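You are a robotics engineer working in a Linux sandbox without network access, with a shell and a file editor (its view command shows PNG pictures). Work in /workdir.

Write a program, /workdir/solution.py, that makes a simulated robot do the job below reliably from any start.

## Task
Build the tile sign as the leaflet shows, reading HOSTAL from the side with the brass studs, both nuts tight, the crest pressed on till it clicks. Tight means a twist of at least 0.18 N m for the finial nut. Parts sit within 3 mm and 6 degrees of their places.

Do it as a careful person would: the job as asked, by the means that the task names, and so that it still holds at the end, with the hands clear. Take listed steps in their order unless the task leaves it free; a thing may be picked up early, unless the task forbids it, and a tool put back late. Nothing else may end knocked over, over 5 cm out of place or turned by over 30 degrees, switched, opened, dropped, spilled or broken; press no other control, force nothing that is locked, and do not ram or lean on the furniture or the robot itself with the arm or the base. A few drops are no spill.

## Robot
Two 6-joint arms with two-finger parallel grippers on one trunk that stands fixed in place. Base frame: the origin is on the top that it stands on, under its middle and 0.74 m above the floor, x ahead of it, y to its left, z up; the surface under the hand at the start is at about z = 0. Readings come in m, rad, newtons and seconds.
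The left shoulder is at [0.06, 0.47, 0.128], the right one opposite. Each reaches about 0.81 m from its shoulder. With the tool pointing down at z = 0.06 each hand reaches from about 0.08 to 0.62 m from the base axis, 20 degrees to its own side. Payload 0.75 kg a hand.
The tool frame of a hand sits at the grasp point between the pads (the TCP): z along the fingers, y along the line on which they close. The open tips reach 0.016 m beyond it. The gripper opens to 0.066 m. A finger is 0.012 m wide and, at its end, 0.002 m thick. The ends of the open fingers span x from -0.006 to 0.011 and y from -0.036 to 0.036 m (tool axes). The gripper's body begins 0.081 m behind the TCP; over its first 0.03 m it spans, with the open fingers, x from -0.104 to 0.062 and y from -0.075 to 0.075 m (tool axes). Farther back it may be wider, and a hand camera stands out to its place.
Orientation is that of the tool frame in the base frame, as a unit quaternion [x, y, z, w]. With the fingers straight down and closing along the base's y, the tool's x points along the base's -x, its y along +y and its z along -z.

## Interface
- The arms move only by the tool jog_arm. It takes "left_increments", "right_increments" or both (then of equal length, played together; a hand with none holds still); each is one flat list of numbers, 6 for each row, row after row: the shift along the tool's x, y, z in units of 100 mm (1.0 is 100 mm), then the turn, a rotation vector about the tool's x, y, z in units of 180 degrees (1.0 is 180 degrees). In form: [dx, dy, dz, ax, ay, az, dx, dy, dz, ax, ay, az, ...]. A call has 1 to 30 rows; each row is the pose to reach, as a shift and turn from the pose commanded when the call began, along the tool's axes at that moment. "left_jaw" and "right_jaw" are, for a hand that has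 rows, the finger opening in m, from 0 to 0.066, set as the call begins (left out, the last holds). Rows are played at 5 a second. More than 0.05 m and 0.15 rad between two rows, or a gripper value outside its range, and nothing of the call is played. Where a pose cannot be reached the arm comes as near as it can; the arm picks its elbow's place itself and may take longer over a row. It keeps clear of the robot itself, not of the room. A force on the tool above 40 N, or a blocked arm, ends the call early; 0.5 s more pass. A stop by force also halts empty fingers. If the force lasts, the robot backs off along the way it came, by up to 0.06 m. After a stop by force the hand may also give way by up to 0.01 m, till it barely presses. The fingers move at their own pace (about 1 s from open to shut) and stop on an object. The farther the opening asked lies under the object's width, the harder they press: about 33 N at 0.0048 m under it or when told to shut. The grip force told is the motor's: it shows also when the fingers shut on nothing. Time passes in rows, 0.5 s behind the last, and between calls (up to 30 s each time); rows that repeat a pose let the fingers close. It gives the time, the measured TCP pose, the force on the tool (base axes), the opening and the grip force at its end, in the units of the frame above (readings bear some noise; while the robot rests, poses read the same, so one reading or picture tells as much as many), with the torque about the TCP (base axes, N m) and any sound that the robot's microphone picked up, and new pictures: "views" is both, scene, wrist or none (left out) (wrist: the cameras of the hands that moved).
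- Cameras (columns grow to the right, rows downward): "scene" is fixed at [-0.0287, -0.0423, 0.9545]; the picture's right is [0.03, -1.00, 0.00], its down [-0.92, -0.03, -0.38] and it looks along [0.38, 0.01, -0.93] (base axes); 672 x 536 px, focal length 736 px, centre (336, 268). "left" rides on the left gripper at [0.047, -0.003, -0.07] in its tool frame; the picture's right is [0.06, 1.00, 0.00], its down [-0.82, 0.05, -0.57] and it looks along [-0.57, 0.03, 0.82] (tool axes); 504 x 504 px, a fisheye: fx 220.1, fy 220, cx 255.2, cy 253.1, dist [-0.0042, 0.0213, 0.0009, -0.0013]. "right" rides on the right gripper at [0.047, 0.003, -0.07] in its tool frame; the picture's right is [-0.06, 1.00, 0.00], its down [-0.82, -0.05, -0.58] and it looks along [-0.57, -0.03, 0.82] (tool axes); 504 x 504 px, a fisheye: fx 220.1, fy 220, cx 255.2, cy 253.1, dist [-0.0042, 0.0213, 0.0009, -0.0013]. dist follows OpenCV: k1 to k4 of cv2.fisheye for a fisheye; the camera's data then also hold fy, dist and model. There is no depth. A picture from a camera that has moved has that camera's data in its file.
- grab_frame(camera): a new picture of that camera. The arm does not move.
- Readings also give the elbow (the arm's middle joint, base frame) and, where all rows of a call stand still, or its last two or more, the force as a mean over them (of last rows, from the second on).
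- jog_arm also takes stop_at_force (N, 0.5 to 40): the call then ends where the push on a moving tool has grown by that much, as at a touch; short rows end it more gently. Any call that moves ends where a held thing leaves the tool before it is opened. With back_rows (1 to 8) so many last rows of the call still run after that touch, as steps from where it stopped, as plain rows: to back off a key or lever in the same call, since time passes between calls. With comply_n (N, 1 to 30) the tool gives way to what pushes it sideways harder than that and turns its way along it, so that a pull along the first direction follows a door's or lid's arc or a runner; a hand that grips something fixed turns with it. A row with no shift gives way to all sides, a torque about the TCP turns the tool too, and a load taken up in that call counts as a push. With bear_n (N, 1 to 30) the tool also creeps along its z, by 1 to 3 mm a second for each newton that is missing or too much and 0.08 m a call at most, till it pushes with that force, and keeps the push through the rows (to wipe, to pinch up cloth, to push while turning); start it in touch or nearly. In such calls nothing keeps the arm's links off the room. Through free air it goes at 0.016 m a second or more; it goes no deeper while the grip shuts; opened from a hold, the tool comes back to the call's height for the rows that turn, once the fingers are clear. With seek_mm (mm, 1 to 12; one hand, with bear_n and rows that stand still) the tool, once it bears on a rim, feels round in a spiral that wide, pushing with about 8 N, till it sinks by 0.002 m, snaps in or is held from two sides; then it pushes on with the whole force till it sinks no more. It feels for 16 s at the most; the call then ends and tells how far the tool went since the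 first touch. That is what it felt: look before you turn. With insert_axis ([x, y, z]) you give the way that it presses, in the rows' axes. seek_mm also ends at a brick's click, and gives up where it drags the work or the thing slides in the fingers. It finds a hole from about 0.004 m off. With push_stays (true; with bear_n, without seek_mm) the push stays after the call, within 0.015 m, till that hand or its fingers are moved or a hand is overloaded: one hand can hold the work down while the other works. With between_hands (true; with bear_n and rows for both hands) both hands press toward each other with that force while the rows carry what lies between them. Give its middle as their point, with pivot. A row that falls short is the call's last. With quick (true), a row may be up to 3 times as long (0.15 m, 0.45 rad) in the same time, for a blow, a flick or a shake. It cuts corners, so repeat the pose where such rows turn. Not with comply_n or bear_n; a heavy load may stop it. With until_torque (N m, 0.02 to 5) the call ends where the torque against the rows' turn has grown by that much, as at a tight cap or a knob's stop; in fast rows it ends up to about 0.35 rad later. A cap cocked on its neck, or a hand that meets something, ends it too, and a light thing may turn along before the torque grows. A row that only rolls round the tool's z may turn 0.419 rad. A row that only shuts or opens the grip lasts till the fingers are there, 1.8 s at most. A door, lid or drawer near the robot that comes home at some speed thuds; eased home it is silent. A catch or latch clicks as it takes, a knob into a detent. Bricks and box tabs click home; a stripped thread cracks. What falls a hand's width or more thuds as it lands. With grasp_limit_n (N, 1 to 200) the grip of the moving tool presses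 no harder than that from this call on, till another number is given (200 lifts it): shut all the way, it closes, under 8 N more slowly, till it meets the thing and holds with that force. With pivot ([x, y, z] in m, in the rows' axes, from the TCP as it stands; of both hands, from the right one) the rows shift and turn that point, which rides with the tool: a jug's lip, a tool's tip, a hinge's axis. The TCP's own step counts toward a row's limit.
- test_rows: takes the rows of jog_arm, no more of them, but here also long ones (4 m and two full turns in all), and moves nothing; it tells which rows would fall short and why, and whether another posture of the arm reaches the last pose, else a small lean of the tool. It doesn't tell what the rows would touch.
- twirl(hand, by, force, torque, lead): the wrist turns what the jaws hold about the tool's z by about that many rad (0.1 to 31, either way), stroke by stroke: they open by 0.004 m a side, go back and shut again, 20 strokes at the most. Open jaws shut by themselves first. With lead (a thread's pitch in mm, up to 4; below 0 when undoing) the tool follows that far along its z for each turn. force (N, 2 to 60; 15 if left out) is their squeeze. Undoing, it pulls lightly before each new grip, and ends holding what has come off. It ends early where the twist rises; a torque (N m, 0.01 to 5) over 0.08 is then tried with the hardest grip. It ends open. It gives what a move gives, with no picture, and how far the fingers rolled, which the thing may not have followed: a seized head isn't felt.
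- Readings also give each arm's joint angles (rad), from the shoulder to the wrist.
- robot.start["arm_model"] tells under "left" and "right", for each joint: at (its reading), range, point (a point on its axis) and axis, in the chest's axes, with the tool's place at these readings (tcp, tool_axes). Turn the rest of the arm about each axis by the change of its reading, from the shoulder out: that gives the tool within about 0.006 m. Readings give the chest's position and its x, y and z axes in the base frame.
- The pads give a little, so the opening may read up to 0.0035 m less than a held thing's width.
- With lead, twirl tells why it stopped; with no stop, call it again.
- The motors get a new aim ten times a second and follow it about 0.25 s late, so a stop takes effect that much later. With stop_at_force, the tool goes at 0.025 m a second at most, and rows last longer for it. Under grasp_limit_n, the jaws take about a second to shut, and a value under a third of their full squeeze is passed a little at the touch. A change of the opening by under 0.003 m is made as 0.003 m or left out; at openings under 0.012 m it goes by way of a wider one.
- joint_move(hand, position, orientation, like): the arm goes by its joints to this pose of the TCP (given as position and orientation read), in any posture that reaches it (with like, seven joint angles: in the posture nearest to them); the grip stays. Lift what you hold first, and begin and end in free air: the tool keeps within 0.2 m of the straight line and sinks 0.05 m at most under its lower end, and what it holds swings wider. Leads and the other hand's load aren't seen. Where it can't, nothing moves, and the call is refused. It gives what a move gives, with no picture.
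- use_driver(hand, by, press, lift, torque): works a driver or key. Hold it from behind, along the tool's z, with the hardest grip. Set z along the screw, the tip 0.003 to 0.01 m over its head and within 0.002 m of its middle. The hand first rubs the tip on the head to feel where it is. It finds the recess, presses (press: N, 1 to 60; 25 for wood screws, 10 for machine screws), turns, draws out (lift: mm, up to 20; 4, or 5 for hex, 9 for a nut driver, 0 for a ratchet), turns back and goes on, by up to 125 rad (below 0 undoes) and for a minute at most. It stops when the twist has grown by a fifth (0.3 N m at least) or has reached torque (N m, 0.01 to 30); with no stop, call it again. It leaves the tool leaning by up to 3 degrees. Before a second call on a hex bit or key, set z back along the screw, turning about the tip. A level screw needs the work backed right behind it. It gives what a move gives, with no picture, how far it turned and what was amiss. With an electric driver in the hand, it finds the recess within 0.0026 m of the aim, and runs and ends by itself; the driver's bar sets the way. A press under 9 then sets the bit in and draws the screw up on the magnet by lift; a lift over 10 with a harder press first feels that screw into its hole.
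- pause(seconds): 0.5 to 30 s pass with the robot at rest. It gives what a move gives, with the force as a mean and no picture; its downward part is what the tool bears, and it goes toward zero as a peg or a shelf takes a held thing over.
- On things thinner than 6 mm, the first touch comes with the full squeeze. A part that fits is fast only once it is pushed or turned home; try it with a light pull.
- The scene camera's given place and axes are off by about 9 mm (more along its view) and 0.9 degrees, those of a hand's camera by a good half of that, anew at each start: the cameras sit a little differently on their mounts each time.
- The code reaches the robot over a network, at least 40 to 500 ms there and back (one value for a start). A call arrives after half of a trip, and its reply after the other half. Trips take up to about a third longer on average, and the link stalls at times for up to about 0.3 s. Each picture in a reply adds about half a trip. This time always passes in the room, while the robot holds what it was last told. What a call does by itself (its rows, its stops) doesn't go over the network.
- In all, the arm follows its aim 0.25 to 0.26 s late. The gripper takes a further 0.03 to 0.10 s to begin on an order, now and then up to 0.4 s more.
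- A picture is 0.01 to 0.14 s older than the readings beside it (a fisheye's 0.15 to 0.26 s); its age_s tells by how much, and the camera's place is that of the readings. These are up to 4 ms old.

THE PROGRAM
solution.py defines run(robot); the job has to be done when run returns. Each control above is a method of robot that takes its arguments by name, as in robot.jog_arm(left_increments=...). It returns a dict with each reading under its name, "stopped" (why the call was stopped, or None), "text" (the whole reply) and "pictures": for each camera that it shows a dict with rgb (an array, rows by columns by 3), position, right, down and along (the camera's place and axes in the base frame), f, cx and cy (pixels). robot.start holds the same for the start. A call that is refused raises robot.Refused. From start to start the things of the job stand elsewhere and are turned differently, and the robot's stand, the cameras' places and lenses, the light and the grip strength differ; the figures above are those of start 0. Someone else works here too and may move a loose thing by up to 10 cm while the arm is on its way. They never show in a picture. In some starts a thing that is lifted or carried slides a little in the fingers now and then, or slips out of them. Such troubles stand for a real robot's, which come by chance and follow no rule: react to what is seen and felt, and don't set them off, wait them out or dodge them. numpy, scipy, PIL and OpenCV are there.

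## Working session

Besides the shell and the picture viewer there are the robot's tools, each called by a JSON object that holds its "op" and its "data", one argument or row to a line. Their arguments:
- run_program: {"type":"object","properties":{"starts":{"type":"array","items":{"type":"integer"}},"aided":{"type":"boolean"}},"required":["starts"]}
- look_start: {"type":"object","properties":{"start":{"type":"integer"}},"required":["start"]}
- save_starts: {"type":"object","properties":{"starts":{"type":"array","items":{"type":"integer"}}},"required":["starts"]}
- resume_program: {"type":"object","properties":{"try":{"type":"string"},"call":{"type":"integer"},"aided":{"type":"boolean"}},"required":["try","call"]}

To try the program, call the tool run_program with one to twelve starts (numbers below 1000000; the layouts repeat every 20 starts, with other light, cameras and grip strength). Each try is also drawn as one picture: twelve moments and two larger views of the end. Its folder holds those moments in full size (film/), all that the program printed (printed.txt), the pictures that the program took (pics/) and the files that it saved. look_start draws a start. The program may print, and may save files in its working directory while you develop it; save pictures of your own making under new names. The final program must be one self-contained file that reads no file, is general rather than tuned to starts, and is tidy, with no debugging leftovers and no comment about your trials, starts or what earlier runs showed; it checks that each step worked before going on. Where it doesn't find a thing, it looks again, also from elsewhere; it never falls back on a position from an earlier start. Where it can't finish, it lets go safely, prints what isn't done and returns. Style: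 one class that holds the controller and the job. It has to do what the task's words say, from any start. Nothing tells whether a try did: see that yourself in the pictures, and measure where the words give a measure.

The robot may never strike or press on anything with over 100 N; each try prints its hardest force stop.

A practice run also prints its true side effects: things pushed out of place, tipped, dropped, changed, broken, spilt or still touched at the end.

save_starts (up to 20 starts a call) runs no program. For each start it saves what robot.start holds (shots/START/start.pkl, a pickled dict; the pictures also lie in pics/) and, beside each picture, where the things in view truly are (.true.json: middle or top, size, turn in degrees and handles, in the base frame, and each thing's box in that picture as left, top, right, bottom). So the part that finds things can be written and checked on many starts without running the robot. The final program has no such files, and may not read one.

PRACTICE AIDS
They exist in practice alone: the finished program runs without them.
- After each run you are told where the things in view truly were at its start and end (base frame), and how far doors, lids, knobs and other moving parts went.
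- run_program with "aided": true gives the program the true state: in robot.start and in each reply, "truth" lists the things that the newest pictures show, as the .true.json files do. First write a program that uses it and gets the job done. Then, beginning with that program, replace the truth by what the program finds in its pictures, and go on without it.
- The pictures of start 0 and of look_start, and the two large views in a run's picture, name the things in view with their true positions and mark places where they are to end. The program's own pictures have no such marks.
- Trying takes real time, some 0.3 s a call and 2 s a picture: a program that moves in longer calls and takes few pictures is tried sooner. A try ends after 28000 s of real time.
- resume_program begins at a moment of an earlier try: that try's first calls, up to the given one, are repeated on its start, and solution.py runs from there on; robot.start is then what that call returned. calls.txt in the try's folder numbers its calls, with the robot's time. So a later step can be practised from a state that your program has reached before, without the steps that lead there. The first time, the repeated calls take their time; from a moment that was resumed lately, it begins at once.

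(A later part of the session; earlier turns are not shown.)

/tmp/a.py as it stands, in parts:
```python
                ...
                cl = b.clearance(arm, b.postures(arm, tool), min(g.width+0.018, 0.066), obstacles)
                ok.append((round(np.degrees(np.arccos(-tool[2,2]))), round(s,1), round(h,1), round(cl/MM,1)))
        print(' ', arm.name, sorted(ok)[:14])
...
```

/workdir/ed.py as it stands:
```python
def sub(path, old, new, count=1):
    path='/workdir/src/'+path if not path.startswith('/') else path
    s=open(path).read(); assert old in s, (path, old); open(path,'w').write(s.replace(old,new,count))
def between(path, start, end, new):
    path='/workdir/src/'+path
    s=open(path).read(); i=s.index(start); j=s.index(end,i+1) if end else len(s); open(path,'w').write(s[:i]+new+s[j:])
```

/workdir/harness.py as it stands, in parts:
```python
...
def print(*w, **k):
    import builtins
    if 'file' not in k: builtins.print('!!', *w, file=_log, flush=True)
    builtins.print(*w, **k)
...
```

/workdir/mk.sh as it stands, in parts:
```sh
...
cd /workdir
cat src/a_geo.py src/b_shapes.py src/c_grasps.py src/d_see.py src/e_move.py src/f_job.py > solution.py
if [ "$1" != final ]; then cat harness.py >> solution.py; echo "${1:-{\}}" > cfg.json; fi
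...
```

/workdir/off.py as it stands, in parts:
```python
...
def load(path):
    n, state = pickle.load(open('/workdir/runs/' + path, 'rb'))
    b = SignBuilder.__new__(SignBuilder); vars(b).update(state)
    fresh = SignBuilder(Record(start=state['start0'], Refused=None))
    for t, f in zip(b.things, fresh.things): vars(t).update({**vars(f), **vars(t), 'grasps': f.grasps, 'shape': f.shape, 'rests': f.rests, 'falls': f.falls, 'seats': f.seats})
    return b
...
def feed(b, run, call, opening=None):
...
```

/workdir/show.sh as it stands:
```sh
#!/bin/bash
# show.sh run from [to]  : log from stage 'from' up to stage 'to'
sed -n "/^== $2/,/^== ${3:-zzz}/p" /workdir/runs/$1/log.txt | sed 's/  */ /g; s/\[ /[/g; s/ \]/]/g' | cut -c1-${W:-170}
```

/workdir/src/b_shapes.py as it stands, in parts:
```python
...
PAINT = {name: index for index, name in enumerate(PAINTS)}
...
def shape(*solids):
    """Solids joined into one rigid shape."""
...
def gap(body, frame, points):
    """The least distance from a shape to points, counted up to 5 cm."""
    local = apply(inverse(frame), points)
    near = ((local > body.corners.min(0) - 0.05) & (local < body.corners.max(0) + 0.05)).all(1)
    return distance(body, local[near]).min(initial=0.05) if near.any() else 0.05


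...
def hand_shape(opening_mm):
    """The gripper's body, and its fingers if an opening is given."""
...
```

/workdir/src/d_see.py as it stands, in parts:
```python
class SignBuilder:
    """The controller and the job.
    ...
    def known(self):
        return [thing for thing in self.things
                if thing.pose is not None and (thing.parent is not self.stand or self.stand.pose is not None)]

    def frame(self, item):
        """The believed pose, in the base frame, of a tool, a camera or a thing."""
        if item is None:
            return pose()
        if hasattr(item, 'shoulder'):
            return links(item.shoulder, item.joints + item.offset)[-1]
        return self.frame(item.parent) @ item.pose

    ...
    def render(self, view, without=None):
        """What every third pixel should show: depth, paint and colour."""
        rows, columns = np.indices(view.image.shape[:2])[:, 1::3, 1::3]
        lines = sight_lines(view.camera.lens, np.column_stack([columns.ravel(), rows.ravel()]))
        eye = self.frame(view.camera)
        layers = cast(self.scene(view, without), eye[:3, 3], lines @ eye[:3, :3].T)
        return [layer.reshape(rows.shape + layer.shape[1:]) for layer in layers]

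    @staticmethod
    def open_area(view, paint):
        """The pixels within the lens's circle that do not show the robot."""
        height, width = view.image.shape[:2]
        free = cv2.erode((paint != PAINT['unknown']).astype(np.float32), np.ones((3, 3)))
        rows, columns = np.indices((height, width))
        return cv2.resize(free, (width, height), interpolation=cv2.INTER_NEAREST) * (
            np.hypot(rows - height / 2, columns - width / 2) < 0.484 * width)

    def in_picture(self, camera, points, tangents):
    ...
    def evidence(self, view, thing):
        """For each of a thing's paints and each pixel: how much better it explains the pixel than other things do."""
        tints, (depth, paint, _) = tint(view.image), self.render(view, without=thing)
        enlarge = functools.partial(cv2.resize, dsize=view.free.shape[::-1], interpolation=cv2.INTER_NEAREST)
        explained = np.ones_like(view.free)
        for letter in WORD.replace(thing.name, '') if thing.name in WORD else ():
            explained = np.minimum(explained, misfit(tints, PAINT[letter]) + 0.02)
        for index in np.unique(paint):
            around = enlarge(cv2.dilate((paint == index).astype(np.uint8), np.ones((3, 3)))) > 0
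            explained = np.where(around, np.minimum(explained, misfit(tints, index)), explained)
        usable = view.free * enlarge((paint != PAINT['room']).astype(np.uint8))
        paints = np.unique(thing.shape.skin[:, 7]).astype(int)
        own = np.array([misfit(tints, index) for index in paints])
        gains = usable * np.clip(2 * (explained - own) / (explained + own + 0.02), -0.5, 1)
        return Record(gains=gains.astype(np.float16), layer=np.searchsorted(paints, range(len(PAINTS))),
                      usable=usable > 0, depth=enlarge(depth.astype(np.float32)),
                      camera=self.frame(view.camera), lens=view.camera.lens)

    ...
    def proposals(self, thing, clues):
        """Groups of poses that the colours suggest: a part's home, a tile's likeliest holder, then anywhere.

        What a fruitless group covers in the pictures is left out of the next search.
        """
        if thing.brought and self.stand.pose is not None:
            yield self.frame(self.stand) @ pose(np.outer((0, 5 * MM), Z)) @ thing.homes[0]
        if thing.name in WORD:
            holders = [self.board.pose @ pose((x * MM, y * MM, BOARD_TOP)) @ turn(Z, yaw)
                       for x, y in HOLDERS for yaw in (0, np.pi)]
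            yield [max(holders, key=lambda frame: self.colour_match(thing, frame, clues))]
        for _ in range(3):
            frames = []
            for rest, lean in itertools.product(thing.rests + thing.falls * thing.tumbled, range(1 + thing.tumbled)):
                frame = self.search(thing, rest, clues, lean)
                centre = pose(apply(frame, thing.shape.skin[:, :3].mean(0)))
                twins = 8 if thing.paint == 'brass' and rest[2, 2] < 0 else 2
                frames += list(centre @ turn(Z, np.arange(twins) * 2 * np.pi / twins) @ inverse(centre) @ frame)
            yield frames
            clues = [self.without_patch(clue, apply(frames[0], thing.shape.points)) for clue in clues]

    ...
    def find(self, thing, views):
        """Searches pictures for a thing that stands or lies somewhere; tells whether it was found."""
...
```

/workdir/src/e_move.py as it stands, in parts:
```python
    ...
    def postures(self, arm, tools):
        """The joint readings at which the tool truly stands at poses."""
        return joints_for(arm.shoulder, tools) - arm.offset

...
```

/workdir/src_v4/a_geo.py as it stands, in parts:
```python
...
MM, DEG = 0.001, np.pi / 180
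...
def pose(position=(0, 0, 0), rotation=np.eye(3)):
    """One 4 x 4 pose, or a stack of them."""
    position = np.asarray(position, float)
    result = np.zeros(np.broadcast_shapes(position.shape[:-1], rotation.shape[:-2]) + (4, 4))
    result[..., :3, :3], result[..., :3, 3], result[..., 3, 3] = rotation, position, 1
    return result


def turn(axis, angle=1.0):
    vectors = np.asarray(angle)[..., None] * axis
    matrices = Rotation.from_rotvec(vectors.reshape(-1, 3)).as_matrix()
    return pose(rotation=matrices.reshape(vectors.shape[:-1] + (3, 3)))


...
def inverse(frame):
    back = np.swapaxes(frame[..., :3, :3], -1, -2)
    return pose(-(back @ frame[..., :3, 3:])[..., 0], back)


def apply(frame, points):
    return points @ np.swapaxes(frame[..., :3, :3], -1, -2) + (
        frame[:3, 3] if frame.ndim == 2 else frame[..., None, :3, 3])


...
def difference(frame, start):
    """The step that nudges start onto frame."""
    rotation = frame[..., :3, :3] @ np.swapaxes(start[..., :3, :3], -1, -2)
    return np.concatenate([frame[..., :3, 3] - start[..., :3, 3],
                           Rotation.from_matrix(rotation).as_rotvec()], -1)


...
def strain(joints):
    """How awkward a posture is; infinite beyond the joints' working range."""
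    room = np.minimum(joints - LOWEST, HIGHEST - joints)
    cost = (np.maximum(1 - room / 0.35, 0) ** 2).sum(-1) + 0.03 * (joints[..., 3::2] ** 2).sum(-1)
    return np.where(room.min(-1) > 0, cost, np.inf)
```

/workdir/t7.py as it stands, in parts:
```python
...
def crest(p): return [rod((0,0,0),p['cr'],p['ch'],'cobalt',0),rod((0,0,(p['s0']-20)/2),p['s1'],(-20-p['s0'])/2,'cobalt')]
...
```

```bash
cd /workdir; sed -i 's/round(s,1)/round(float(s),1)/; s/round(h,1)/round(float(h),1)/; s/round(cl\/MM,1)/round(float(cl)\/MM,1)/' /tmp/a.py; python /tmp/a.py
```

```text
040_start146 [479.06 126.77  22.25] [-0.99  0.14 -0.1 ] tumbled False supp 0.6363636363636364 33
 lowest 11.664811446008716 floor [12.99] board [350.48  47.94   0.79] [-0.07 -0.13  2.71]
  left [(6, 0.0, inf, -37.6), (6, 0.2, inf, -36.3), (7, 0.0, inf, -21.8), (10, 0.1, inf, -28.2), (10, 0.1, inf, -26.2), (10, 0.1, inf, -25.4), (10, 0.1, inf, -25.2), (10, 0.1, inf, -24.7), (10, 0.1, inf, -21.7), (10, 0.2, inf, -23.9), (10, 0.2, inf, -21.2), (10, 0.6, inf, -22.7), (12, 0.0, inf, -15.8), (12, 0.3, inf, -12.4)]
  right [(50, 0.4, inf, -5.4), (50, 0.6, inf, -19.9)]
no chain of grasps takes the crest to its place
040_start108 [ 500.02 -188.38   22.7 ] [-0.99  0.06 -0.1 ] tumbled False supp 0.8773584905660378 106
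 lowest 13.267859217139595 floor [14.02] board [ 364.79 -102.45    1.38] [-0.04 -0.24 -0.18]
  left []
  right [(7, 0.0, inf, -17.0), (7, 0.0, inf, -17.0), (7, 0.0, inf, -17.0), (7, 0.0, inf, -17.0), (7, 0.1, inf, -17.0), (7, 0.1, inf, -17.0), (7, 0.1, inf, -14.9), (7, 0.2, inf, -17.0), (7, 0.5, inf, -17.0), (8, 0.0, inf, -21.1), (8, 0.1, inf, -21.1), (10, 0.0, inf, -16.7), (10, 0.1, inf, -32.3), (10, 0.1, inf, -29.1)]
no chain of grasps takes the crest to its place
040_start107 [ 521.46 -280.48   20.72] [-0.98  0.04 -0.17] tumbled False supp 0.0 0
 lowest 9.860917912730656 floor [12.88] board [361.49 -28.83  -0.09] [-0.27  0.08  0.09]
  left []
  right [(5, 0.0, 0.0, 2.4), (6, 0.0, 0.0, 2.2), (6, 0.2, 0.0, 2.2), (10, 0.0, 0.0, 3.5), (10, 0.0, 0.0, 3.9), (10, 0.0, 0.0, 7.7), (10, 0.0, 0.0, 8.0), (10, 0.0, 0.0, 9.7), (10, 0.0, inf, -1.0), (10, 0.1, 0.0, 8.0), (10, 0.1, 0.0, 9.7), (10, 0.2, 0.0, 3.5), (10, 0.3, 0.0, 7.7), (10, 0.5, 0.2, 7.7)]
r:start:5 r:board:8 r:board:37 r:goal:60
040_start109 [ 449.45 -309.66   20.06] [-0.99 -0.02 -0.11] tumbled False supp 0.8333333333333334 78
 lowest 10.730157050295167 floor [10.81] board [347.01  32.47  -0.61] [0.06 0.12 1.12]
  left []
  right [(7, 0.0, 0.0, 1.7), (7, 0.0, 0.0, 2.3), (7, 0.0, 0.0, 2.6), (7, 0.0, 0.0, 4.3), (7, 0.1, 0.0, 2.3), (7, 0.1, 0.0, 3.8), (7, 0.1, 0.0, 3.8), (7, 0.1, 0.0, 4.3), (7, 0.2, 0.0, 2.6), (9, 0.0, 0.0, 3.6), (9, 0.1, 0.0, 3.6), (9, 0.1, 0.0, 4.2), (9, 0.1, 0.0, 4.2), (11, 0.0, 0.0, 2.2)]
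r:start:37 r:goal:60
```

```bash
cd /workdir; cat > /tmp/a.py <<'E'
import sys; sys.path.insert(0,'/workdir')
from off import *
np.set_printoptions(suppress=True, precision=2, linewidth=200)
for run in ('040_start146','040_start108'):
    b = load(run+'/ck_crest.pkl')
    f = b.frame(b.crest)
    print(run, f[:3,3]/MM)
    for t in b.known(): print('  ', t.name, b.frame(t)[:3,3]/MM, np.degrees(np.arctan2(b.frame(t)[1,0], b.frame(t)[0,0])).round(1), b.frame(t)[2,:3])
    arm = b.arms[int(f[1,3] < 0)]
    for g in b.crest.grasps:
        tool = f @ g.pose
        s = strain(b.postures(arm, tool))
        if s < np.inf and tool[2,2] < -0.985:
            print(' ', [(t.name, round(gap(hand_shape(66), tool, apply(b.frame(t), t.shape.points))/MM)) for t in b.known() if t is not b.crest and gap(hand_shape(66), tool, apply(b.frame(t), t.shape.points)) < 0.02])
E
python /tmp/a.py; ls runs/040_start146 runs/040_start108
```

```text
040_start146 [479.06 126.77  22.25]
   board [350.48  47.94   0.79] 2.7 [ 0. -0.  1.]
   leaflet [586.39  34.26  -5.1 ] -157.8 [0.   0.03 1.  ]
   stand [340.87  55.1   13.59] -172.2 [-0. -0.  1.]
   bar [340.47  53.93 104.03] 7.9 [0.01 0.   1.  ]
   H [360.38 -84.08  28.68] -172.0 [-0.01  0.    1.  ]
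   O [352.72 -28.66  28.29] -173.5 [-0.01  0.01  1.  ]
   S [345.15  27.83  28.39] -173.2 [-0.01  0.01  1.  ]
   T [337.82  83.43  28.12] -171.7 [-0.02  0.    1.  ]
   A [330.35 138.32  27.81] -172.3 [-0.01 -0.    1.  ]
   L [322.28 193.28  27.91] -172.3 [-0.  0.  1.]
   crest [479.06 126.77  22.25] 103.6 [-0.99  0.14 -0.1 ]
   first nut [ 364.81 -120.33  111.79] -172.2 [0. 0. 1.]
   second nut [316.72 230.45 110.92] -172.2 [-0.01 -0.01  1.  ]
  [('leaflet', -22)]
  [('leaflet', -38)]
  [('leaflet', -36)]
  [('leaflet', -26)]
  [('leaflet', -23)]
  [('leaflet', -25)]
  [('leaflet', -21)]
  [('leaflet', -25)]
  [('leaflet', -28)]
  [('leaflet', -25)]
  [('leaflet', -22)]
  [('leaflet', -24)]
040_start108 [ 500.02 -188.38   22.7 ]
   board [ 364.79 -102.45    1.38] -0.2 [ 0. -0.  1.]
   leaflet [589.71  23.78 -12.21] 151.4 [-0.01 -0.02  1.  ]
   stand [ 369.84 -102.34   13.43] -0.1 [0.01 0.   1.  ]
   bar [ 369.18 -102.14  104.32] -0.1 [ 0.01 -0.    1.  ]
   H [370.37  37.92  28.45] -0.1 [0.01 0.   1.  ]
   O [371.08 -17.57  28.11] -0.4 [ 0.01 -0.    1.  ]
   S [370.   -74.97  28.33] -0.5 [ 0.01 -0.    1.  ]
   T [ 371.44 -130.12   28.07] -0.6 [0.01 0.   1.  ]
   A [ 369.63 -186.05   28.32] 0.1 [ 0.01 -0.    1.  ]
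   L [ 370.03 -242.66   28.02] -0.7 [ 0.01 -0.    1.  ]
   crest [ 500.02 -188.38   22.7 ] 158.2 [-0.99  0.06 -0.1 ]
   first nut [369.72  74.78 111.49] -0.2 [ 0.01 -0.    1.  ]
   second nut [ 369.06 -279.25  112.26] -0.0 [ 0. -0.  1.]
  [('leaflet', -17)]
  [('leaflet', -17), ('bar', 2), ('A', 10), ('L', 9)]
  [('leaflet', -21)]
  [('leaflet', -21), ('bar', 6), ('T', 12), ('A', 12)]
  [('leaflet', -29)]
  [('leaflet', -32)]
  [('leaflet', -17)]
  [('leaflet', -17)]
  [('leaflet', -17)]
  [('leaflet', -17)]
  [('leaflet', -17)]
  [('leaflet', -17)]
  [('leaflet', -17)]
  [('leaflet', -15)]
  [('leaflet', -17)]
runs/040_start108:
calls.txt
ck_A.pkl
ck_H.pkl
ck_L.pkl
ck_O.pkl
ck_S.pkl
ck_T.pkl
ck_bar.pkl
ck_crest.pkl
ck_first_nut.pkl
ck_second_nut.pkl
film
film.png
log.txt
looks
pics
printed.txt
solution.py

runs/040_start146:
calls.txt
ck_A.pkl
ck_H.pkl
ck_L.pkl
ck_O.pkl
ck_S.pkl
ck_T.pkl
ck_bar.pkl
ck_crest.pkl
ck_first_nut.pkl
ck_second_nut.pkl
film
film.png
log.txt
looks
pics
printed.txt
solution.py
```

```bash
cd /workdir; for r in 146 108 107 109 138 166 173 199 154 131 126 117; do echo $r; grep 'find leaflet' runs/040_start$r/log.txt | head -8; done; python - <<'E'
import json,glob
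for s in (146,108,107,109):
    for f in glob.glob(f'/workdir/shots/{s}/pics/*scene*.true.json'):
        d=json.load(open(f))
        items = d if isinstance(d,list) else d.get('things', d)
        for t in items:
            if 'leaf' in json.dumps(t): print(s, t)
E
```

```text
146
      find leaflet [609.8   6.6   4. ] [-0.01, 0.01, 1.0] 141 604
      find leaflet [584.4  34.   -9.9] [-0.03, 0.02, 1.0] 182 319
108
      find leaflet [552.2  27.4  -0.3] [-0.05, 0.03, 1.0] 167 549
      find leaflet [587.3  22.2 -12. ] [-0.02, -0.03, 1.0] 281 402
107
      find leaflet [641.4   9.    3.4] [-0.02, -0.0, 1.0] 793 844
      find leaflet [653.4   7.    3.1] [0.01, 0.01, 1.0] 393 563
109
      find leaflet [643.2  12.9   1.8] [-0.03, 0.01, 1.0] 727 736
      find leaflet [646.2  15.1  -7. ] [0.08, 0.0, 1.0] 445 745
138
      find leaflet [ 531.  -117.2    1. ] [0.02, -0.02, 1.0] 104 391
      find leaflet [ 538.3 -119.9   11.1] [0.04, 0.03, 1.0] 130 614
      find leaflet [ 765.3 -126.8    2.1] [0.12, 0.0, 0.99] 217 403
      find leaflet [ 769.1 -169.9    0.8] [0.05, 0.01, 1.0] 233 650
166
      find leaflet [611.2   5.5  11.5] [-0.13, -0.03, 0.99] 202 828
      find leaflet [655.   13.9  -6.6] [0.09, -0.0, 1.0] 551 766
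173
      find leaflet [640.6  49.    4.4] [-0.03, 0.0, 1.0] 764 853
      find leaflet [629.7  49.3  -3.4] [0.08, -0.0, 1.0] 389 686
199
      find leaflet [626.9   7.    4.3] [-0.03, -0.0, 1.0] 859 912
      find leaflet [639.1   6.5  -2. ] [0.14, 0.0, 0.99] 399 744
154
      find leaflet [640.1 -99.7   3.1] [-0.03, 0.0, 1.0] 774 774
      find leaflet [642.7 -99.1   1.7] [0.02, -0.0, 1.0] 502 732
131
      find leaflet [635.8   3.6   3.7] [-0.03, 0.0, 1.0] 762 770
      find leaflet [640.7   5.    1.7] [0.02, -0.0, 1.0] 433 782
126
      find leaflet [653.5  16.5   1.4] [-0.03, -0.01, 1.0] 722 722
      find leaflet [676.1  20.2  -2. ] [0.03, 0.01, 1.0] 302 619
117
      find leaflet [643.1   2.1   2.7] [-0.03, -0.0, 1.0] 751 766
      find leaflet [644.2  -8.    2.2] [0.03, 0.0, 1.0] 400 788
146 {'name': 'tile sign leaflet', 'centre': [0.647, 0.013, 0.133], 'size': [0.42, 0.193, 0.265], 'yaw': -90.0, 'tilt': 0, 'foot_top_z': [0.0, 0.265], 'box': [189, 0, 435, 156]}
108 {'name': 'tile sign leaflet', 'centre': [0.645, 0.033, 0.133], 'size': [0.42, 0.193, 0.265], 'yaw': -89.0, 'tilt': 0, 'foot_top_z': [0.0, 0.265], 'box': [74, 0, 335, 238]}
107 {'name': 'tile sign leaflet', 'centre': [0.64, 0.0, 0.133], 'size': [0.42, 0.193, 0.265], 'yaw': -90.0, 'tilt': 0, 'foot_top_z': [0.0, 0.265], 'box': [62, 0, 324, 210]}
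109 {'name': 'tile sign leaflet', 'centre': [0.638, 0.016, 0.133], 'size': [0.42, 0.193, 0.265], 'yaw': -91.0, 'tilt': 0, 'foot_top_z': [0.0, 0.265], 'box': [39, 74, 273, 331]}
```

View /workdir/runs/040_start146/film.png

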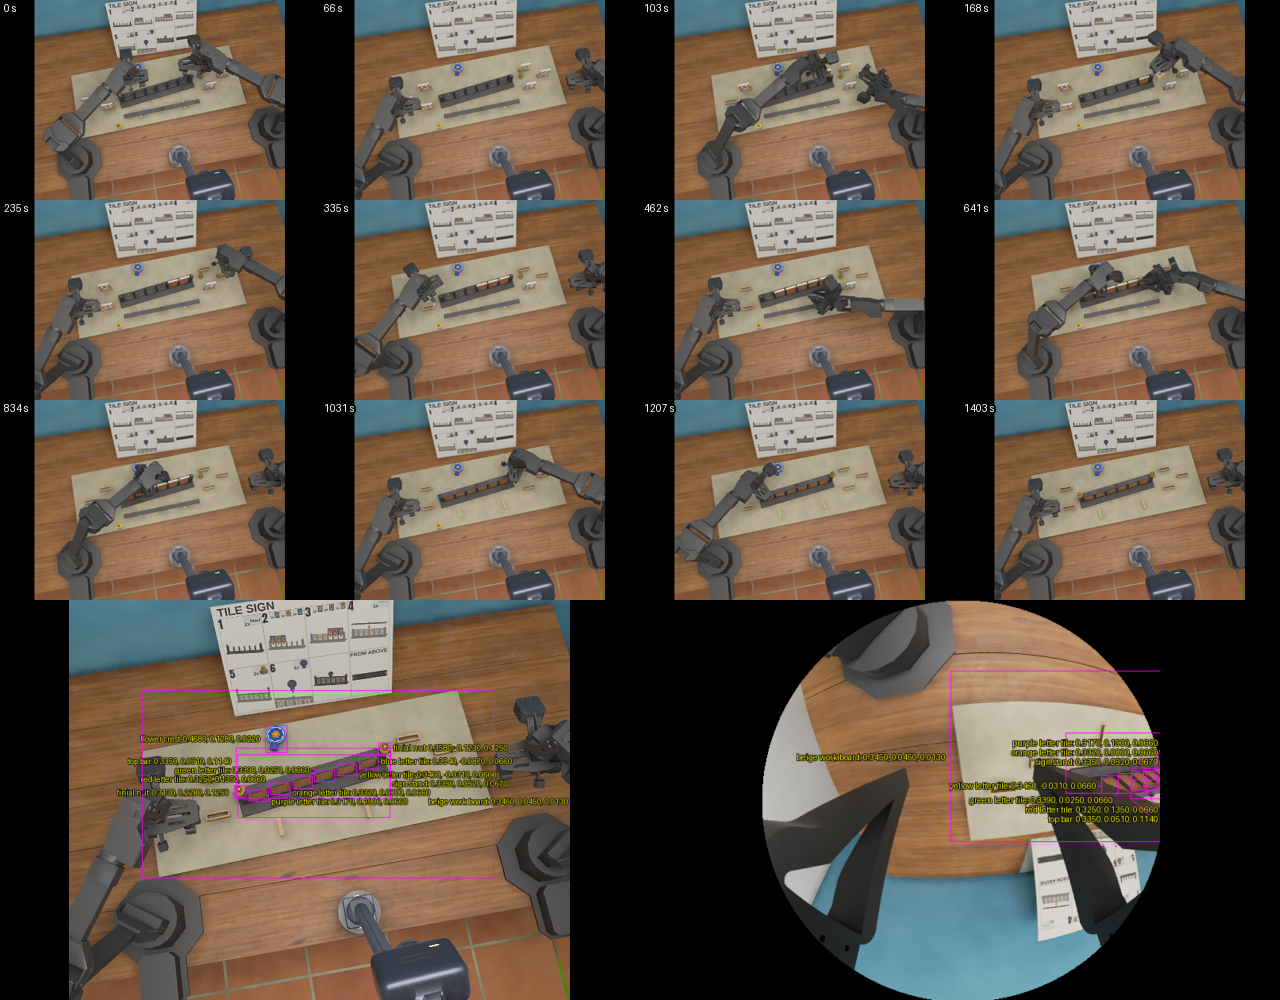

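```bash
cd /workdir; python - <<'E'
import json,glob
seen={}
for s in sorted(int(p.split('/')[-1]) for p in glob.glob('/workdir/shots/*')):
    for f in glob.glob(f'/workdir/shots/{s}/pics/*scene*.true.json'):
        d=json.load(open(f))
        items = d if isinstance(d,list) else d.get('things', d)
        L=[t for t in items if 'leaf' in t['name']]; B=[t for t in items if 'board' in t['name']]
        if L and s%20 not in seen: seen[s%20]=1; print(s, L[0]['centre'], L[0]['yaw'], L[0]['size'], B[0]['centre'], B[0]['yaw'])
E
cat t30.py; cat zs.py; cat t43.py
```

```text
0 [0.642, -0.049, 0.133] -88.0 [0.42, 0.193, 0.265] [0.351, -0.013, 0.013] -90.0
1 [0.64, -0.1, 0.133] -90.0 [0.42, 0.193, 0.265] [0.361, -0.089, 0.013] -89.0
2 [0.644, 0.066, 0.133] -89.0 [0.42, 0.193, 0.265] [0.337, 0.027, 0.013] -93.0
3 [0.64, -0.1, 0.133] -90.0 [0.42, 0.193, 0.265] [0.36, -0.065, 0.013] -91.0
4 [0.647, -0.077, 0.133] -91.0 [0.42, 0.193, 0.265] [0.358, -0.129, 0.013] -91.0
5 [0.636, 0.116, 0.133] -88.0 [0.42, 0.193, 0.265] [0.324, 0.082, 0.013] -93.0
6 [0.647, 0.013, 0.133] -90.0 [0.42, 0.193, 0.265] [0.345, 0.045, 0.013] -88.0
7 [0.64, 0.0, 0.133] -90.0 [0.42, 0.193, 0.265] [0.358, -0.035, 0.013] -91.0
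8 [0.645, 0.033, 0.133] -89.0 [0.42, 0.193, 0.265] [0.366, -0.1, 0.013] -90.0
9 [0.638, 0.016, 0.133] -91.0 [0.42, 0.193, 0.265] [0.341, 0.034, 0.013] -89.0
10 [0.635, 0.018, 0.133] -91.0 [0.42, 0.193, 0.265] [0.34, 0.082, 0.013] -91.0
11 [0.64, 0.0, 0.133] -90.0 [0.42, 0.193, 0.265] [0.36, -0.013, 0.013] -90.0
12 [0.641, 0.009, 0.133] -90.0 [0.42, 0.193, 0.265] [0.354, 0.025, 0.013] -89.0
13 [0.64, 0.05, 0.133] -90.0 [0.42, 0.193, 0.265] [0.359, 0.029, 0.013] -90.0
14 [0.64, -0.1, 0.133] -90.0 [0.42, 0.193, 0.265] [0.362, -0.091, 0.013] -90.0
15 [0.644, -0.019, 0.133] -91.0 [0.42, 0.193, 0.265] [0.37, 0.0, 0.013] -90.0
16 [0.64, 0.0, 0.133] -90.0 [0.42, 0.193, 0.265] [0.361, 0.012, 0.013] -89.0
17 [0.64, 0.0, 0.133] -90.0 [0.42, 0.193, 0.265] [0.348, 0.001, 0.013] -87.0
18 [0.641, -0.108, 0.133] -92.0 [0.42, 0.193, 0.265] [0.341, -0.081, 0.013] -88.0
19 [0.629, 0.002, 0.133] -88.0 [0.42, 0.193, 0.265] [0.343, -0.012, 0.013] -90.0
from off import *
import resource
rss=lambda: resource.getrusage(resource.RUSAGE_SELF).ru_maxrss//1024
for run in sys.argv[1:]:
    b=load(run+'/ck_H.pkl')
    old={t.name:b.frame(t) for t in b.things}
    for k in range(5,15): feed(b,run,k,.066)
    t0=time.time()
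    for t in b.things[1:]:
        ok=b.find(t,b.views[-10:]); e=np.linalg.norm((b.frame(t)-old[t.name])[:3,3])/MM if ok else -1
        print(t.name[:5],f'{e:.1f}', np.round([b.read_print(t,v) for v in b.views[-10:]],1)[np.nonzero([b.read_print(t,v) for v in b.views[-10:]])].tolist() if t.name in WORD else '',end='; ')
    print('rss',rss(),round(time.time()-t0,1))
import sys,cv2,numpy as np
# zs.py run:look[:x0,y0,x1,y1] ... -> v/a.jpg (each 500 px wide)
ims=[]
for a in sys.argv[1:]:
    p=a.split(':'); im=cv2.imread(f'runs/{p[0]}/looks/{int(p[1]):03d}.jpg')
    c=list(map(int,p[2].split(','))) if len(p)>2 else [124,0,884,760]
    im=cv2.resize(im[c[1]:c[3],c[0]:c[2]],(500,500),interpolation=cv2.INTER_AREA); cv2.putText(im,p[0][-2:]+':'+p[1],(5,22),0,.8,(255,0,255),2); ims.append(im)
w=3 if len(ims)>4 else 2
while len(ims)%w: ims.append(ims[0]*0)
cv2.imwrite('v/a.jpg',np.vstack([np.hstack(ims[i:i+w]) for i in range(0,len(ims),w)]),[1,88])
import os; os.environ['OPENBLAS_NUM_THREADS']='1'
from off import *
from multiprocessing import Pool
cv2.setNumThreads(1)
def one(s):
    s0=pickle.load(open(f'shots/{s}/start.pkl','rb'))
    b=SignBuilder(Record(start=s0,Refused=None,grab_frame=lambda camera:s0))
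    for a in b.arms: b.look(a)
    b.place_board(); out=[]
    for a in b.arms:
        v=b.look(a); im=s0['pictures'][a.name]['rgb'].astype(np.float32); g=im.mean(2)
        _,paint,_=b.render(v); m=cv2.erode((paint==PAINT['board']).astype(np.uint8),np.ones((5,5)))>0
        hp=(g-cv2.GaussianBlur(g,(0,0),1.5))[1::3,1::3][m]
        gx=np.hypot(cv2.Sobel(g,-1,1,0),cv2.Sobel(g,-1,0,1)); g2=cv2.GaussianBlur(g,(0,0),2); gx2=np.hypot(cv2.Sobel(g2,-1,1,0),cv2.Sobel(g2,-1,0,1))
        mm=inverse(read_pose(s0,a.name))@campose(s0['pictures'][a.name])
        G=a.camera.gain
        out.append([s,a is b.arms[1],G.mean(),G[0]/G[2],G[1]**2/G[0]/G[2],np.median(np.abs(hp))*1.48,np.percentile(gx[100:400,100:400],99.5)/np.percentile(gx2[100:400,100:400],99.5),np.linalg.norm(difference(a.camera.pose,mm)[:3])/MM,np.abs(a.offset).max()/DEG])
    return out
with Pool(2) as p: R=np.array(p.map(one,list(range(100,200)))).reshape(-1,9)
np.save('light.npy',R)
for k,n in enumerate(['gain','r/b','green','noise','sharp','mount','offset'],2):
    o=np.argsort(R[:,k]); print(n,'median %.2f'%np.median(R[:,k]),'low',[f'{R[i,0]:.0f}{"lr"[int(R[i,1])]}:{R[i,k]:.2f}' for i in o[:5]],'high',[f'{R[i,0]:.0f}{"lr"[int(R[i,1])]}:{R[i,k]:.2f}' for i in o[::-1][:5]])
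```

```bash
cd /workdir; python zs.py 040_start146:6 040_start146:7 040_start146:8 040_start146:11 040_start146:12 040_start146:13
```

```text
(no output)
```

View /workdir/v/a.jpg

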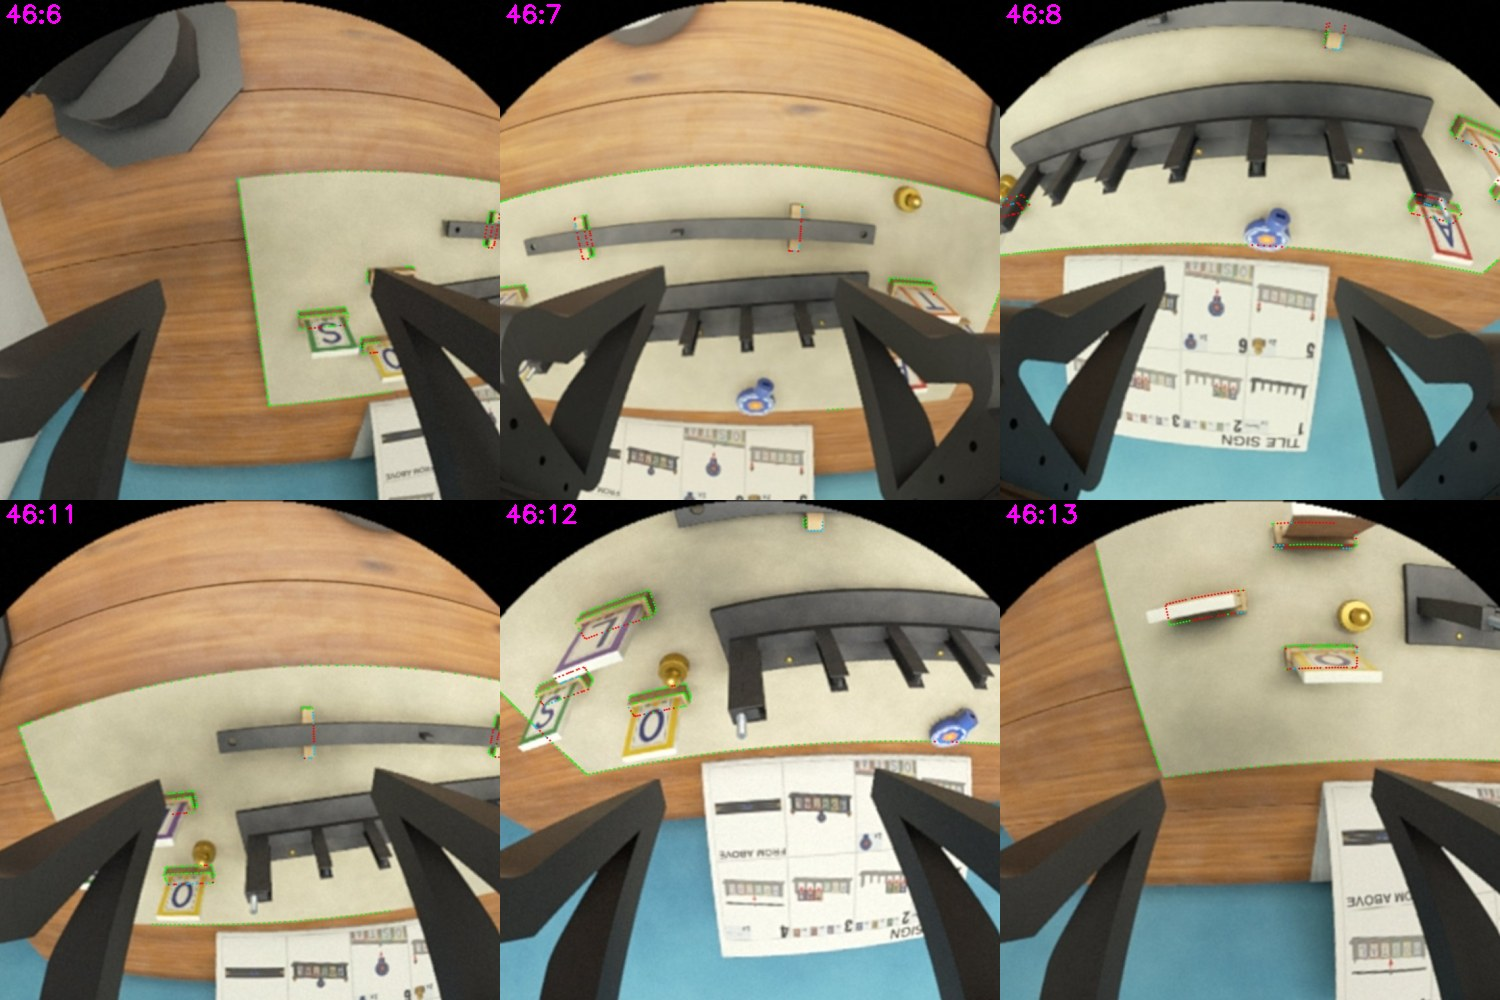

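```bash
cd /workdir; cat > t46.py <<'E'
import os; os.environ['OPENBLAS_NUM_THREADS']='1'
from off import *
from multiprocessing import Pool
cv2.setNumThreads(1)
def truth(s):
    for f in glob.glob(f'/workdir/shots/{100+s%20}/pics/*scene*.true.json'):
        d=json.load(open(f)); items = d if isinstance(d,list) else d.get('things', d)
        L=[t for t in items if 'leaf' in t['name']][0]; return np.array(L['centre'][:2]), L['yaw']+90
def one(run):
    b=load(run+'/ck_H.pkl')
    for k in range(5,15): feed(b,run,k,.066)
    for t in b.things[1:]: t.pose=None
    c,yaw=truth(int(run.split('start')[1])); out=[]
    for seed in range(3):
        b.random=np.random.default_rng(seed)
        ok=b.find(b.leaflet,b.views[-10:])
        if ok:
            f=b.frame(b.leaflet); e=np.linalg.norm(f[:2,3]-c)/MM; y=np.degrees(np.arctan2(f[1,0],f[0,0]))-yaw
            out.append(f'{e:.0f}/{y:.0f}'+('!!' if e>20 or abs(y)>4 else ''))
        else: out.append('none!!')
    return run+' '+' '.join(out)
runs=sys.argv[1:] or sorted(r for r in os.listdir('runs') if r[:3] in ('040','039','031') and os.path.exists(f'runs/{r}/ck_H.pkl'))
with Pool(2) as p:
    for r in p.imap(one,runs): print(r,flush=True)
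E
time python t46.py
```

```text
031_start80 9/0 10/0 9/-0
031_start81 4/-0 4/-0 4/-0
031_start82 5/0 106/-0!! 3/0
031_start83 5/0 5/0 2/179!!
031_start84 3/0 3/0 4/0
031_start85 8/-1 8/-1 8/-1
031_start86 7/0 8/0 7/0
031_start87 10/1 10/1 18/7!!
039_start102 4/0 115/0!! 4/0
039_start103 5/0 5/0 55/15!!
039_start104 2/0 3/0 3/0
039_start105 7/-1 8/-1 8/-1
039_start122 4/0 106/-0!! 4/0
039_start131 6/2 6/2 55/-153!!
039_start141 5/-0 4/-1 3/-0
039_start161 4/-0 4/-0 4/-0
039_start164 5/0 4/0 4/0
039_start166 6/0 7/0 7/0
039_start175 0/0 1/0 1/0
039_start190 7/0 9/0 13/180!!
040_start107 10/1 9/1 14/-150!!
040_start108 7/-0 102/-0!! 91/-0!!
040_start109 6/1 6/0 5/0
040_start117 4/1 4/1 4/1
040_start126 6/0 7/-1 7/0
040_start131 7/1 7/1 19/-154!!
040_start138 4/0 9/1 4/0
040_start146 7/0 7/0 6/0
040_start154 1/0 32/-164!! 1/0
040_start166 7/0 7/0 37/7!!
040_start173 2/0 53/-1!! 1/0
040_start199 6/0 6/0 5/0
real	1m53.951s
user	3m41.315s
sys	0m2.115s
```

```bash
cd /workdir; cp -r src src_v5; cat > /tmp/e.py <<'E'
from ed import *
sub('d_see.py', "usable = view.free * enlarge((paint != PAINT['room']).astype(np.uint8))", "usable = view.free * enlarge(((paint != PAINT['room']) | (thing is self.leaflet)).astype(np.uint8))")
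sub('d_see.py', "twins = 8 if thing.paint == 'brass' and rest[2, 2] < 0 else 2", "twins = 1 if thing is self.leaflet else 8 if thing.paint == 'brass' and rest[2, 2] < 0 else 2")
E
PYTHONPATH=. python /tmp/e.py; time python t46.py
```

```text
031_start80 10/-0 9/0 10/-0
031_start81 4/-1 4/-0 4/-1
031_start82 5/0 5/0 3/0
031_start83 5/0 5/0 4/0
031_start84 3/0 3/0 3/0
031_start85 7/-1 7/-1 7/-1
031_start86 7/0 10/1 7/0
031_start87 10/1 10/1 10/1
039_start102 4/0 4/0 4/0
039_start103 5/0 29/0!! 5/0
039_start104 2/0 2/0 2/0
039_start105 8/-1 42/-1!! 7/-1
039_start122 4/0 5/0 4/0
039_start131 6/2 6/2 6/1
039_start141 4/-0 3/-0 4/-0
039_start161 5/-1 5/-1 5/-1
039_start164 4/0 4/0 5/0
039_start166 6/0 6/0 6/0
039_start175 1/1 1/1 1/1
039_start190 9/0 9/0 9/0
040_start107 10/1 10/1 9/1
040_start108 7/-0 7/-0 7/-0
040_start109 6/1 5/0 6/-1
040_start117 4/1 4/1 4/1
040_start126 7/-1 7/-1 7/-1
040_start131 7/1 7/1 6/1
040_start138 22/1!! 7/1 7/1
040_start146 7/0 7/0 7/0
040_start154 1/-0 1/-0 1/-0
040_start166 10/1 6/0 7/-0
040_start173 1/0 1/0 2/0
040_start199 6/0 6/0 5/0
real	1m43.398s
user	3m19.189s
sys	0m2.011s
```

```bash
cd /workdir; cat > /tmp/a.py <<'E'
import sys; sys.path.insert(0,'/workdir')
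from off import *
np.set_printoptions(suppress=True, precision=1, linewidth=200)
tp = SignBuilder.try_pose
def try_pose(self, thing, frame, views):
    r = tp(self, thing, frame, views); f=self.frame(thing)
    print('   from', frame[:3,3]/MM, np.degrees(np.arctan2(frame[1,0],frame[0,0])).round(1), 'to', f[:3,3]/MM, difference(f,pose())[3:]/DEG, r); return r
SignBuilder.try_pose = try_pose
for run in ('039_start103','039_start105','040_start138'):
    b=load(run+'/ck_H.pkl')
    for k in range(5,15): feed(b,run,k,.066)
    for t in b.things[1:]: t.pose=None
    print(run)
    for seed in range(4):
        b.random=np.random.default_rng(seed); b.find(b.leaflet,b.views[-10:])
E
python /tmp/a.py
```

```text
039_start103
   from [ 653.4 -103.2    0.4] 6.3 to [639.  -95.3   3.1] [-0.1  1.6  0.5] (np.int64(686), 706)
   from [668.6 -76.4   0.3] -9.5 to [641.7 -70.9   2.6] [0.  0.9 0.2] (np.int64(521), 794)
   from [662.6 -77.5   0.3] -8.6 to [639.7 -94.6   3.2] [-0.   1.5  0.3] (np.int64(741), 747)
   from [636.4 -75.3   0.3] 2.7 to [639.7 -94.6   3.2] [-0.   1.5  0.3] (np.int64(741), 747)
039_start105
   from [640.6 103.8   0.9] 1.4 to [637.  108.2   3. ] [-0.1  1.4  1.1] (np.int64(746), 746)
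   from [659.6 135.8   0.8] -7.2 to [638.8 158.    2.4] [0.  0.6 1. ] (np.int64(523), 774)
   from [645.  124.1   0.9] -1.3 to [636.4 109.5   3. ] [0.  1.4 1.2] (np.int64(722), 725)
   from [625.6 123.6   0.8] -4.1 to [636.4 109.5   3.1] [0.  1.4 1.2] (np.int64(722), 726)
040_start138
   from [ 634.3 -117.2    0.5] 6.3 to [ 649.  -128.2    1.5] [ 0.2  1.3 -1. ] (np.int64(484), 734)
   from [ 614.7 -100.4    0.6] 2.4 to [ 647.2 -104.6    2.1] [ 0.2  1.7 -1. ] (np.int64(656), 690)
   from [671.8 -85.2   0.6] -9.4 to [ 647.3 -104.6    2.8] [ 0.2  1.7 -1. ] (np.int64(651), 688)
   from [635.1 -85.7   0.6] -3.0 to [ 648.2 -103.6    3.9] [ 0.2  1.4 -0.9] (np.int64(683), 706)
```

```bash
cd /workdir; cat > /tmp/e.py <<'E'
from ed import *
sub('d_see.py', """                twins = 1 if thing is self.leaflet else 8 if thing.paint == 'brass' and rest[2, 2] < 0 else 2
                frames += list(centre @ turn(Z, np.arange(twins) * 2 * np.pi / twins) @ inverse(centre) @ frame)
""", """                frames += list(centre @ self.twins(thing, rest) @ inverse(centre) @ frame)
""")
sub('d_see.py', """    @staticmethod
    def without_patch(""", """    def twins(self, thing, rest):
        \"\"\"Moves, about a thing's middle, to poses that its colours hardly tell apart.\"\"\"
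        if thing is self.leaflet:
            return pose(np.outer((0, -25, 25), MM * Y))
        count = 8 if thing.paint == 'brass' and rest[2, 2] < 0 else 2
        return turn(Z, np.arange(count) * 2 * np.pi / count)

    @staticmethod
    def without_patch(""")
E
PYTHONPATH=. python /tmp/e.py; time python t46.py | grep -c '!!'
```

```text
2
real	2m1.409s
user	3m53.384s
sys	0m2.099s
```

```bash
cd /workdir; W=170 ./show.sh 040_start138 'O at' | grep -v 'creep\|reach\|travel\|refit' | head -120
```

```text
== O at call 67 clock 126.3 real 242
 plan O r:start:15 r:goal:15
 #69 jaws r 26.0 -> 26.1 0.0N
 #72 look24 r stand:92/179 O:97/77
 #74 look25 r stand:92/124 O:92/92
 #77 jaws r 0.0 -> 7.0 33.3N
 plan O r:start:15 r:goal:15
 #79 ** jog_arm {'stopped': 'stopped in row 6 (right hand): the held thing left the tool; the commanded pose is now the measured one'}
!! O: the O slipped out of the fingers
 #82 jaws r 18.0 -> 18.0 0.1N
 #84 jaws l 66.0 -> 65.5 0.0N
 #85 jaws r 66.0 -> 65.8 0.1N
 #86 look26 l stand:91/195
 #88 look27 r stand:88/258
 #90 look28 l stand:94/244
 #92 look29 l stand:94/622
 #94 look30 l stand:99/152
 #96 look31 l stand:95/323
 #99 look32 r stand:99/359
 #101 look33 r stand:97/904
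 #103 look34 r stand:98/283
 #105 look35 r stand:97/613
 find O [192.3 358.6 5.8] [1.0, 0.0, 0.0] 0 8
 find O [264.9 361.2 5.4] [1.0, 0.01, -0.01] 0 8
 find O [183.3 358.3 28.7] [1.0, -0.02, -0.04] 30 30
 find O [256.7 362. 29.1] [0.99, -0.02, 0.16] 15 15
 find O [264.8 361.2 7.4] [1.0, 0.05, -0.05] 17 23
 find O [191.7 357.8 15.9] [0.98, 0.0, -0.18] 17 18
 find O [203.1 402.5 34.2] [0.97, -0.16, -0.2] 10 37
 find O [234.2 336.1 30.4] [0.98, -0.19, 0.01] 22 40
 find O [260.8 373.9 18.2] [0.96, 0.2, -0.21] 6 11
 find O [187. 358.1 25.3] [0.99, -0.02, -0.13] 29 29
 #107 look36 l stand:90/215
 #108 look37 r stand:95/215
 #110 look38 l stand:91/102
 #112 look39 l stand:95/459
 #114 look40 l stand:90/197 secon:26/19
 #116 look41 l stand:92/132
 #119 look42 r stand:88/430
 #121 look43 r stand:90/511
 #123 look44 r stand:86/208
 #125 look45 r stand:98/44 secon:53/58
 find O [264.9 441.9 0.9] [0.91, -0.03, 0.41] 58 276
 find O [192.6 451.5 3.9] [0.98, 0.18, -0.13] 31 139
 find O [188.2 -634. 27.4] [0.75, -0.35, 0.56] 26 77
 find O [176.8 -581.6 25.9] [0.77, -0.02, 0.64] 17 160
 find O [246.8 430.8 4.3] [1.0, 0.06, 0.03] 10 149
 find O [187.9 477.1 5.1] [0.98, -0.08, 0.17] 18 192
 find O [149.9 -585.6 60.6] [0.76, 0.15, -0.63] 6 53
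 find O [195.8 -623.7 60.4] [0.74, 0.25, -0.62] 11 177
 find O [220.8 418.3 1.5] [0.93, 0.23, -0.28] 13 99
 find O [193. 492.8 2.] [0.97, -0.22, 0.01] 21 200
 find O [213. 415.1 27.5] [0.99, -0.02, 0.16] 17 218
 find O [183.9 481.6 23.1] [1.0, -0.02, 0.06] 15 184
 #127 look46 l stand:92/191
 #128 look47 r stand:93/239
 #130 look48 l stand:89/109
 #132 look49 l stand:91/148
 #134 look50 l stand:91/133
 #136 look51 l stand:98/44
 #139 look52 r stand:95/193
 #141 look53 r stand:92/294
 #143 look54 r stand:89/304 A:58/19
 #145 look55 r stand:84/206 T:52/21 secon:42/65
 find O [283.7 379.4 6.9] [0.95, 0.31, -0.01] 38 387
 find O [205.8 363.8 -1.3] [0.94, 0.19, 0.29] 91 327
 find O [264.2 412.1 -0.6] [1.0, 0.05, -0.03] 133 198
 find O [243.6 334.8 -3.2] [0.99, 0.01, -0.16] 53 61
 #148 look56 l O:50/36
 #150 look57 l O:25/16
 #153 look58 l O:53/90
 find O [265.2 440.3 -5.4] [0.97, -0.01, 0.25] 21 165
 find O [260.6 445. 29.2] [0.98, -0.15, -0.16] 27 193
 find O [353.7 447.9 7.2] [0.94, 0.28, 0.2] 31 205
 find O [284.3 482.7 16.5] [0.97, -0.25, -0.01] 22 192
 find O [275.6 419.3 34.4] [0.89, -0.39, -0.23] 14 144
 find O [328.8 459.7 0.7] [1.0, -0.04, 0.04] 26 164
 find O [263.7 440. -4.8] [0.99, 0.03, -0.11] 0 0
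 find O [276.5 424.3 57.3] [0.92, -0.16, -0.36] 15 151
!! O: the O is not where it seemed to be
 #155 jaws l 83.5 -> 65.5 0.1N
 #158 jaws l 66.0 -> 65.5 0.0N
 #159 jaws r 66.0 -> 65.8 0.0N
 #162 look59 l stand:88/204
 #163 look60 r stand:91/247
 #165 look61 l stand:94/316
 #167 look62 l stand:94/631
 #169 look63 l stand:99/155
 #171 look64 l stand:94/312
 #174 look65 r stand:99/350
 #176 look66 r stand:97/885
 #178 look67 r stand:98/288
 #180 look68 r stand:97/618
 find O [101.1 334. 5.4] [0.99, -0.1, -0.08] 14 55
 find O [141.9 270.4 5.5] [1.0, 0.06, -0.03] 15 56
 find O [266.3 364.3 -0.4] [0.99, 0.09, 0.06] 58 99
 find O [190.9 358.4 8.4] [0.99, -0.08, -0.09] 36 73
 find O [143.2 210.2 65.2] [0.94, -0.16, -0.3] 45 76
 find O [142.4 267.6 63.9] [0.93, 0.01, -0.37] 25 83
 find O [237.7 335.5 11.] [1.0, -0.02, 0.08] 85 155
 find O [233.9 410.2 16.5] [1.0, -0.03, -0.07] 90 157
 find O [223.4 412. 32.] [0.89, -0.43, -0.14] 63 99
 find O [236.4 335.4 15.4] [0.99, -0.11, 0.08] 81 192
 #182 look69 l stand:90/212
 #183 look70 r stand:95/225
 #185 look71 l stand:84/205
 #187 look72 l stand:94/266
 #189 look73 l stand:94/280 S:59/22
 #191 look74 l stand:88/222
 #194 look75 r stand:96/419 crest:45/29
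 #196 look76 r stand:88/363
 #198 look77 r stand:86/238 A:55/20
 #200 look78 r stand:83/187 T:50/16 secon:32/44
 find O [132.8 -573.8 4.] [1.0, 0.03, -0.07] 36 109
 find O [207.5 -571.5 3.9] [0.98, -0.16, 0.12] 41 180
 find O [179.1 -606.4 13.4] [0.91, -0.28, 0.32] 10 84
 find O [139.8 -543.3 11.5] [0.93, -0.28, 0.22] 4 173
 find O [138.9 -542.6 6.1] [0.95, -0.03, 0.3] 19 183
 find O [190.2 -609.3 0.4] [0.99, -0.13, 0.02] 8 99
 find O [195.4 -622.1 17.8] [0.94, -0.33, 0.11] 18 160
```

```bash
cd /workdir; python zs.py 040_start138:26 040_start138:29 040_start138:31 040_start138:27 040_start138:34 040_start138:35
```

```text
(no output)
```

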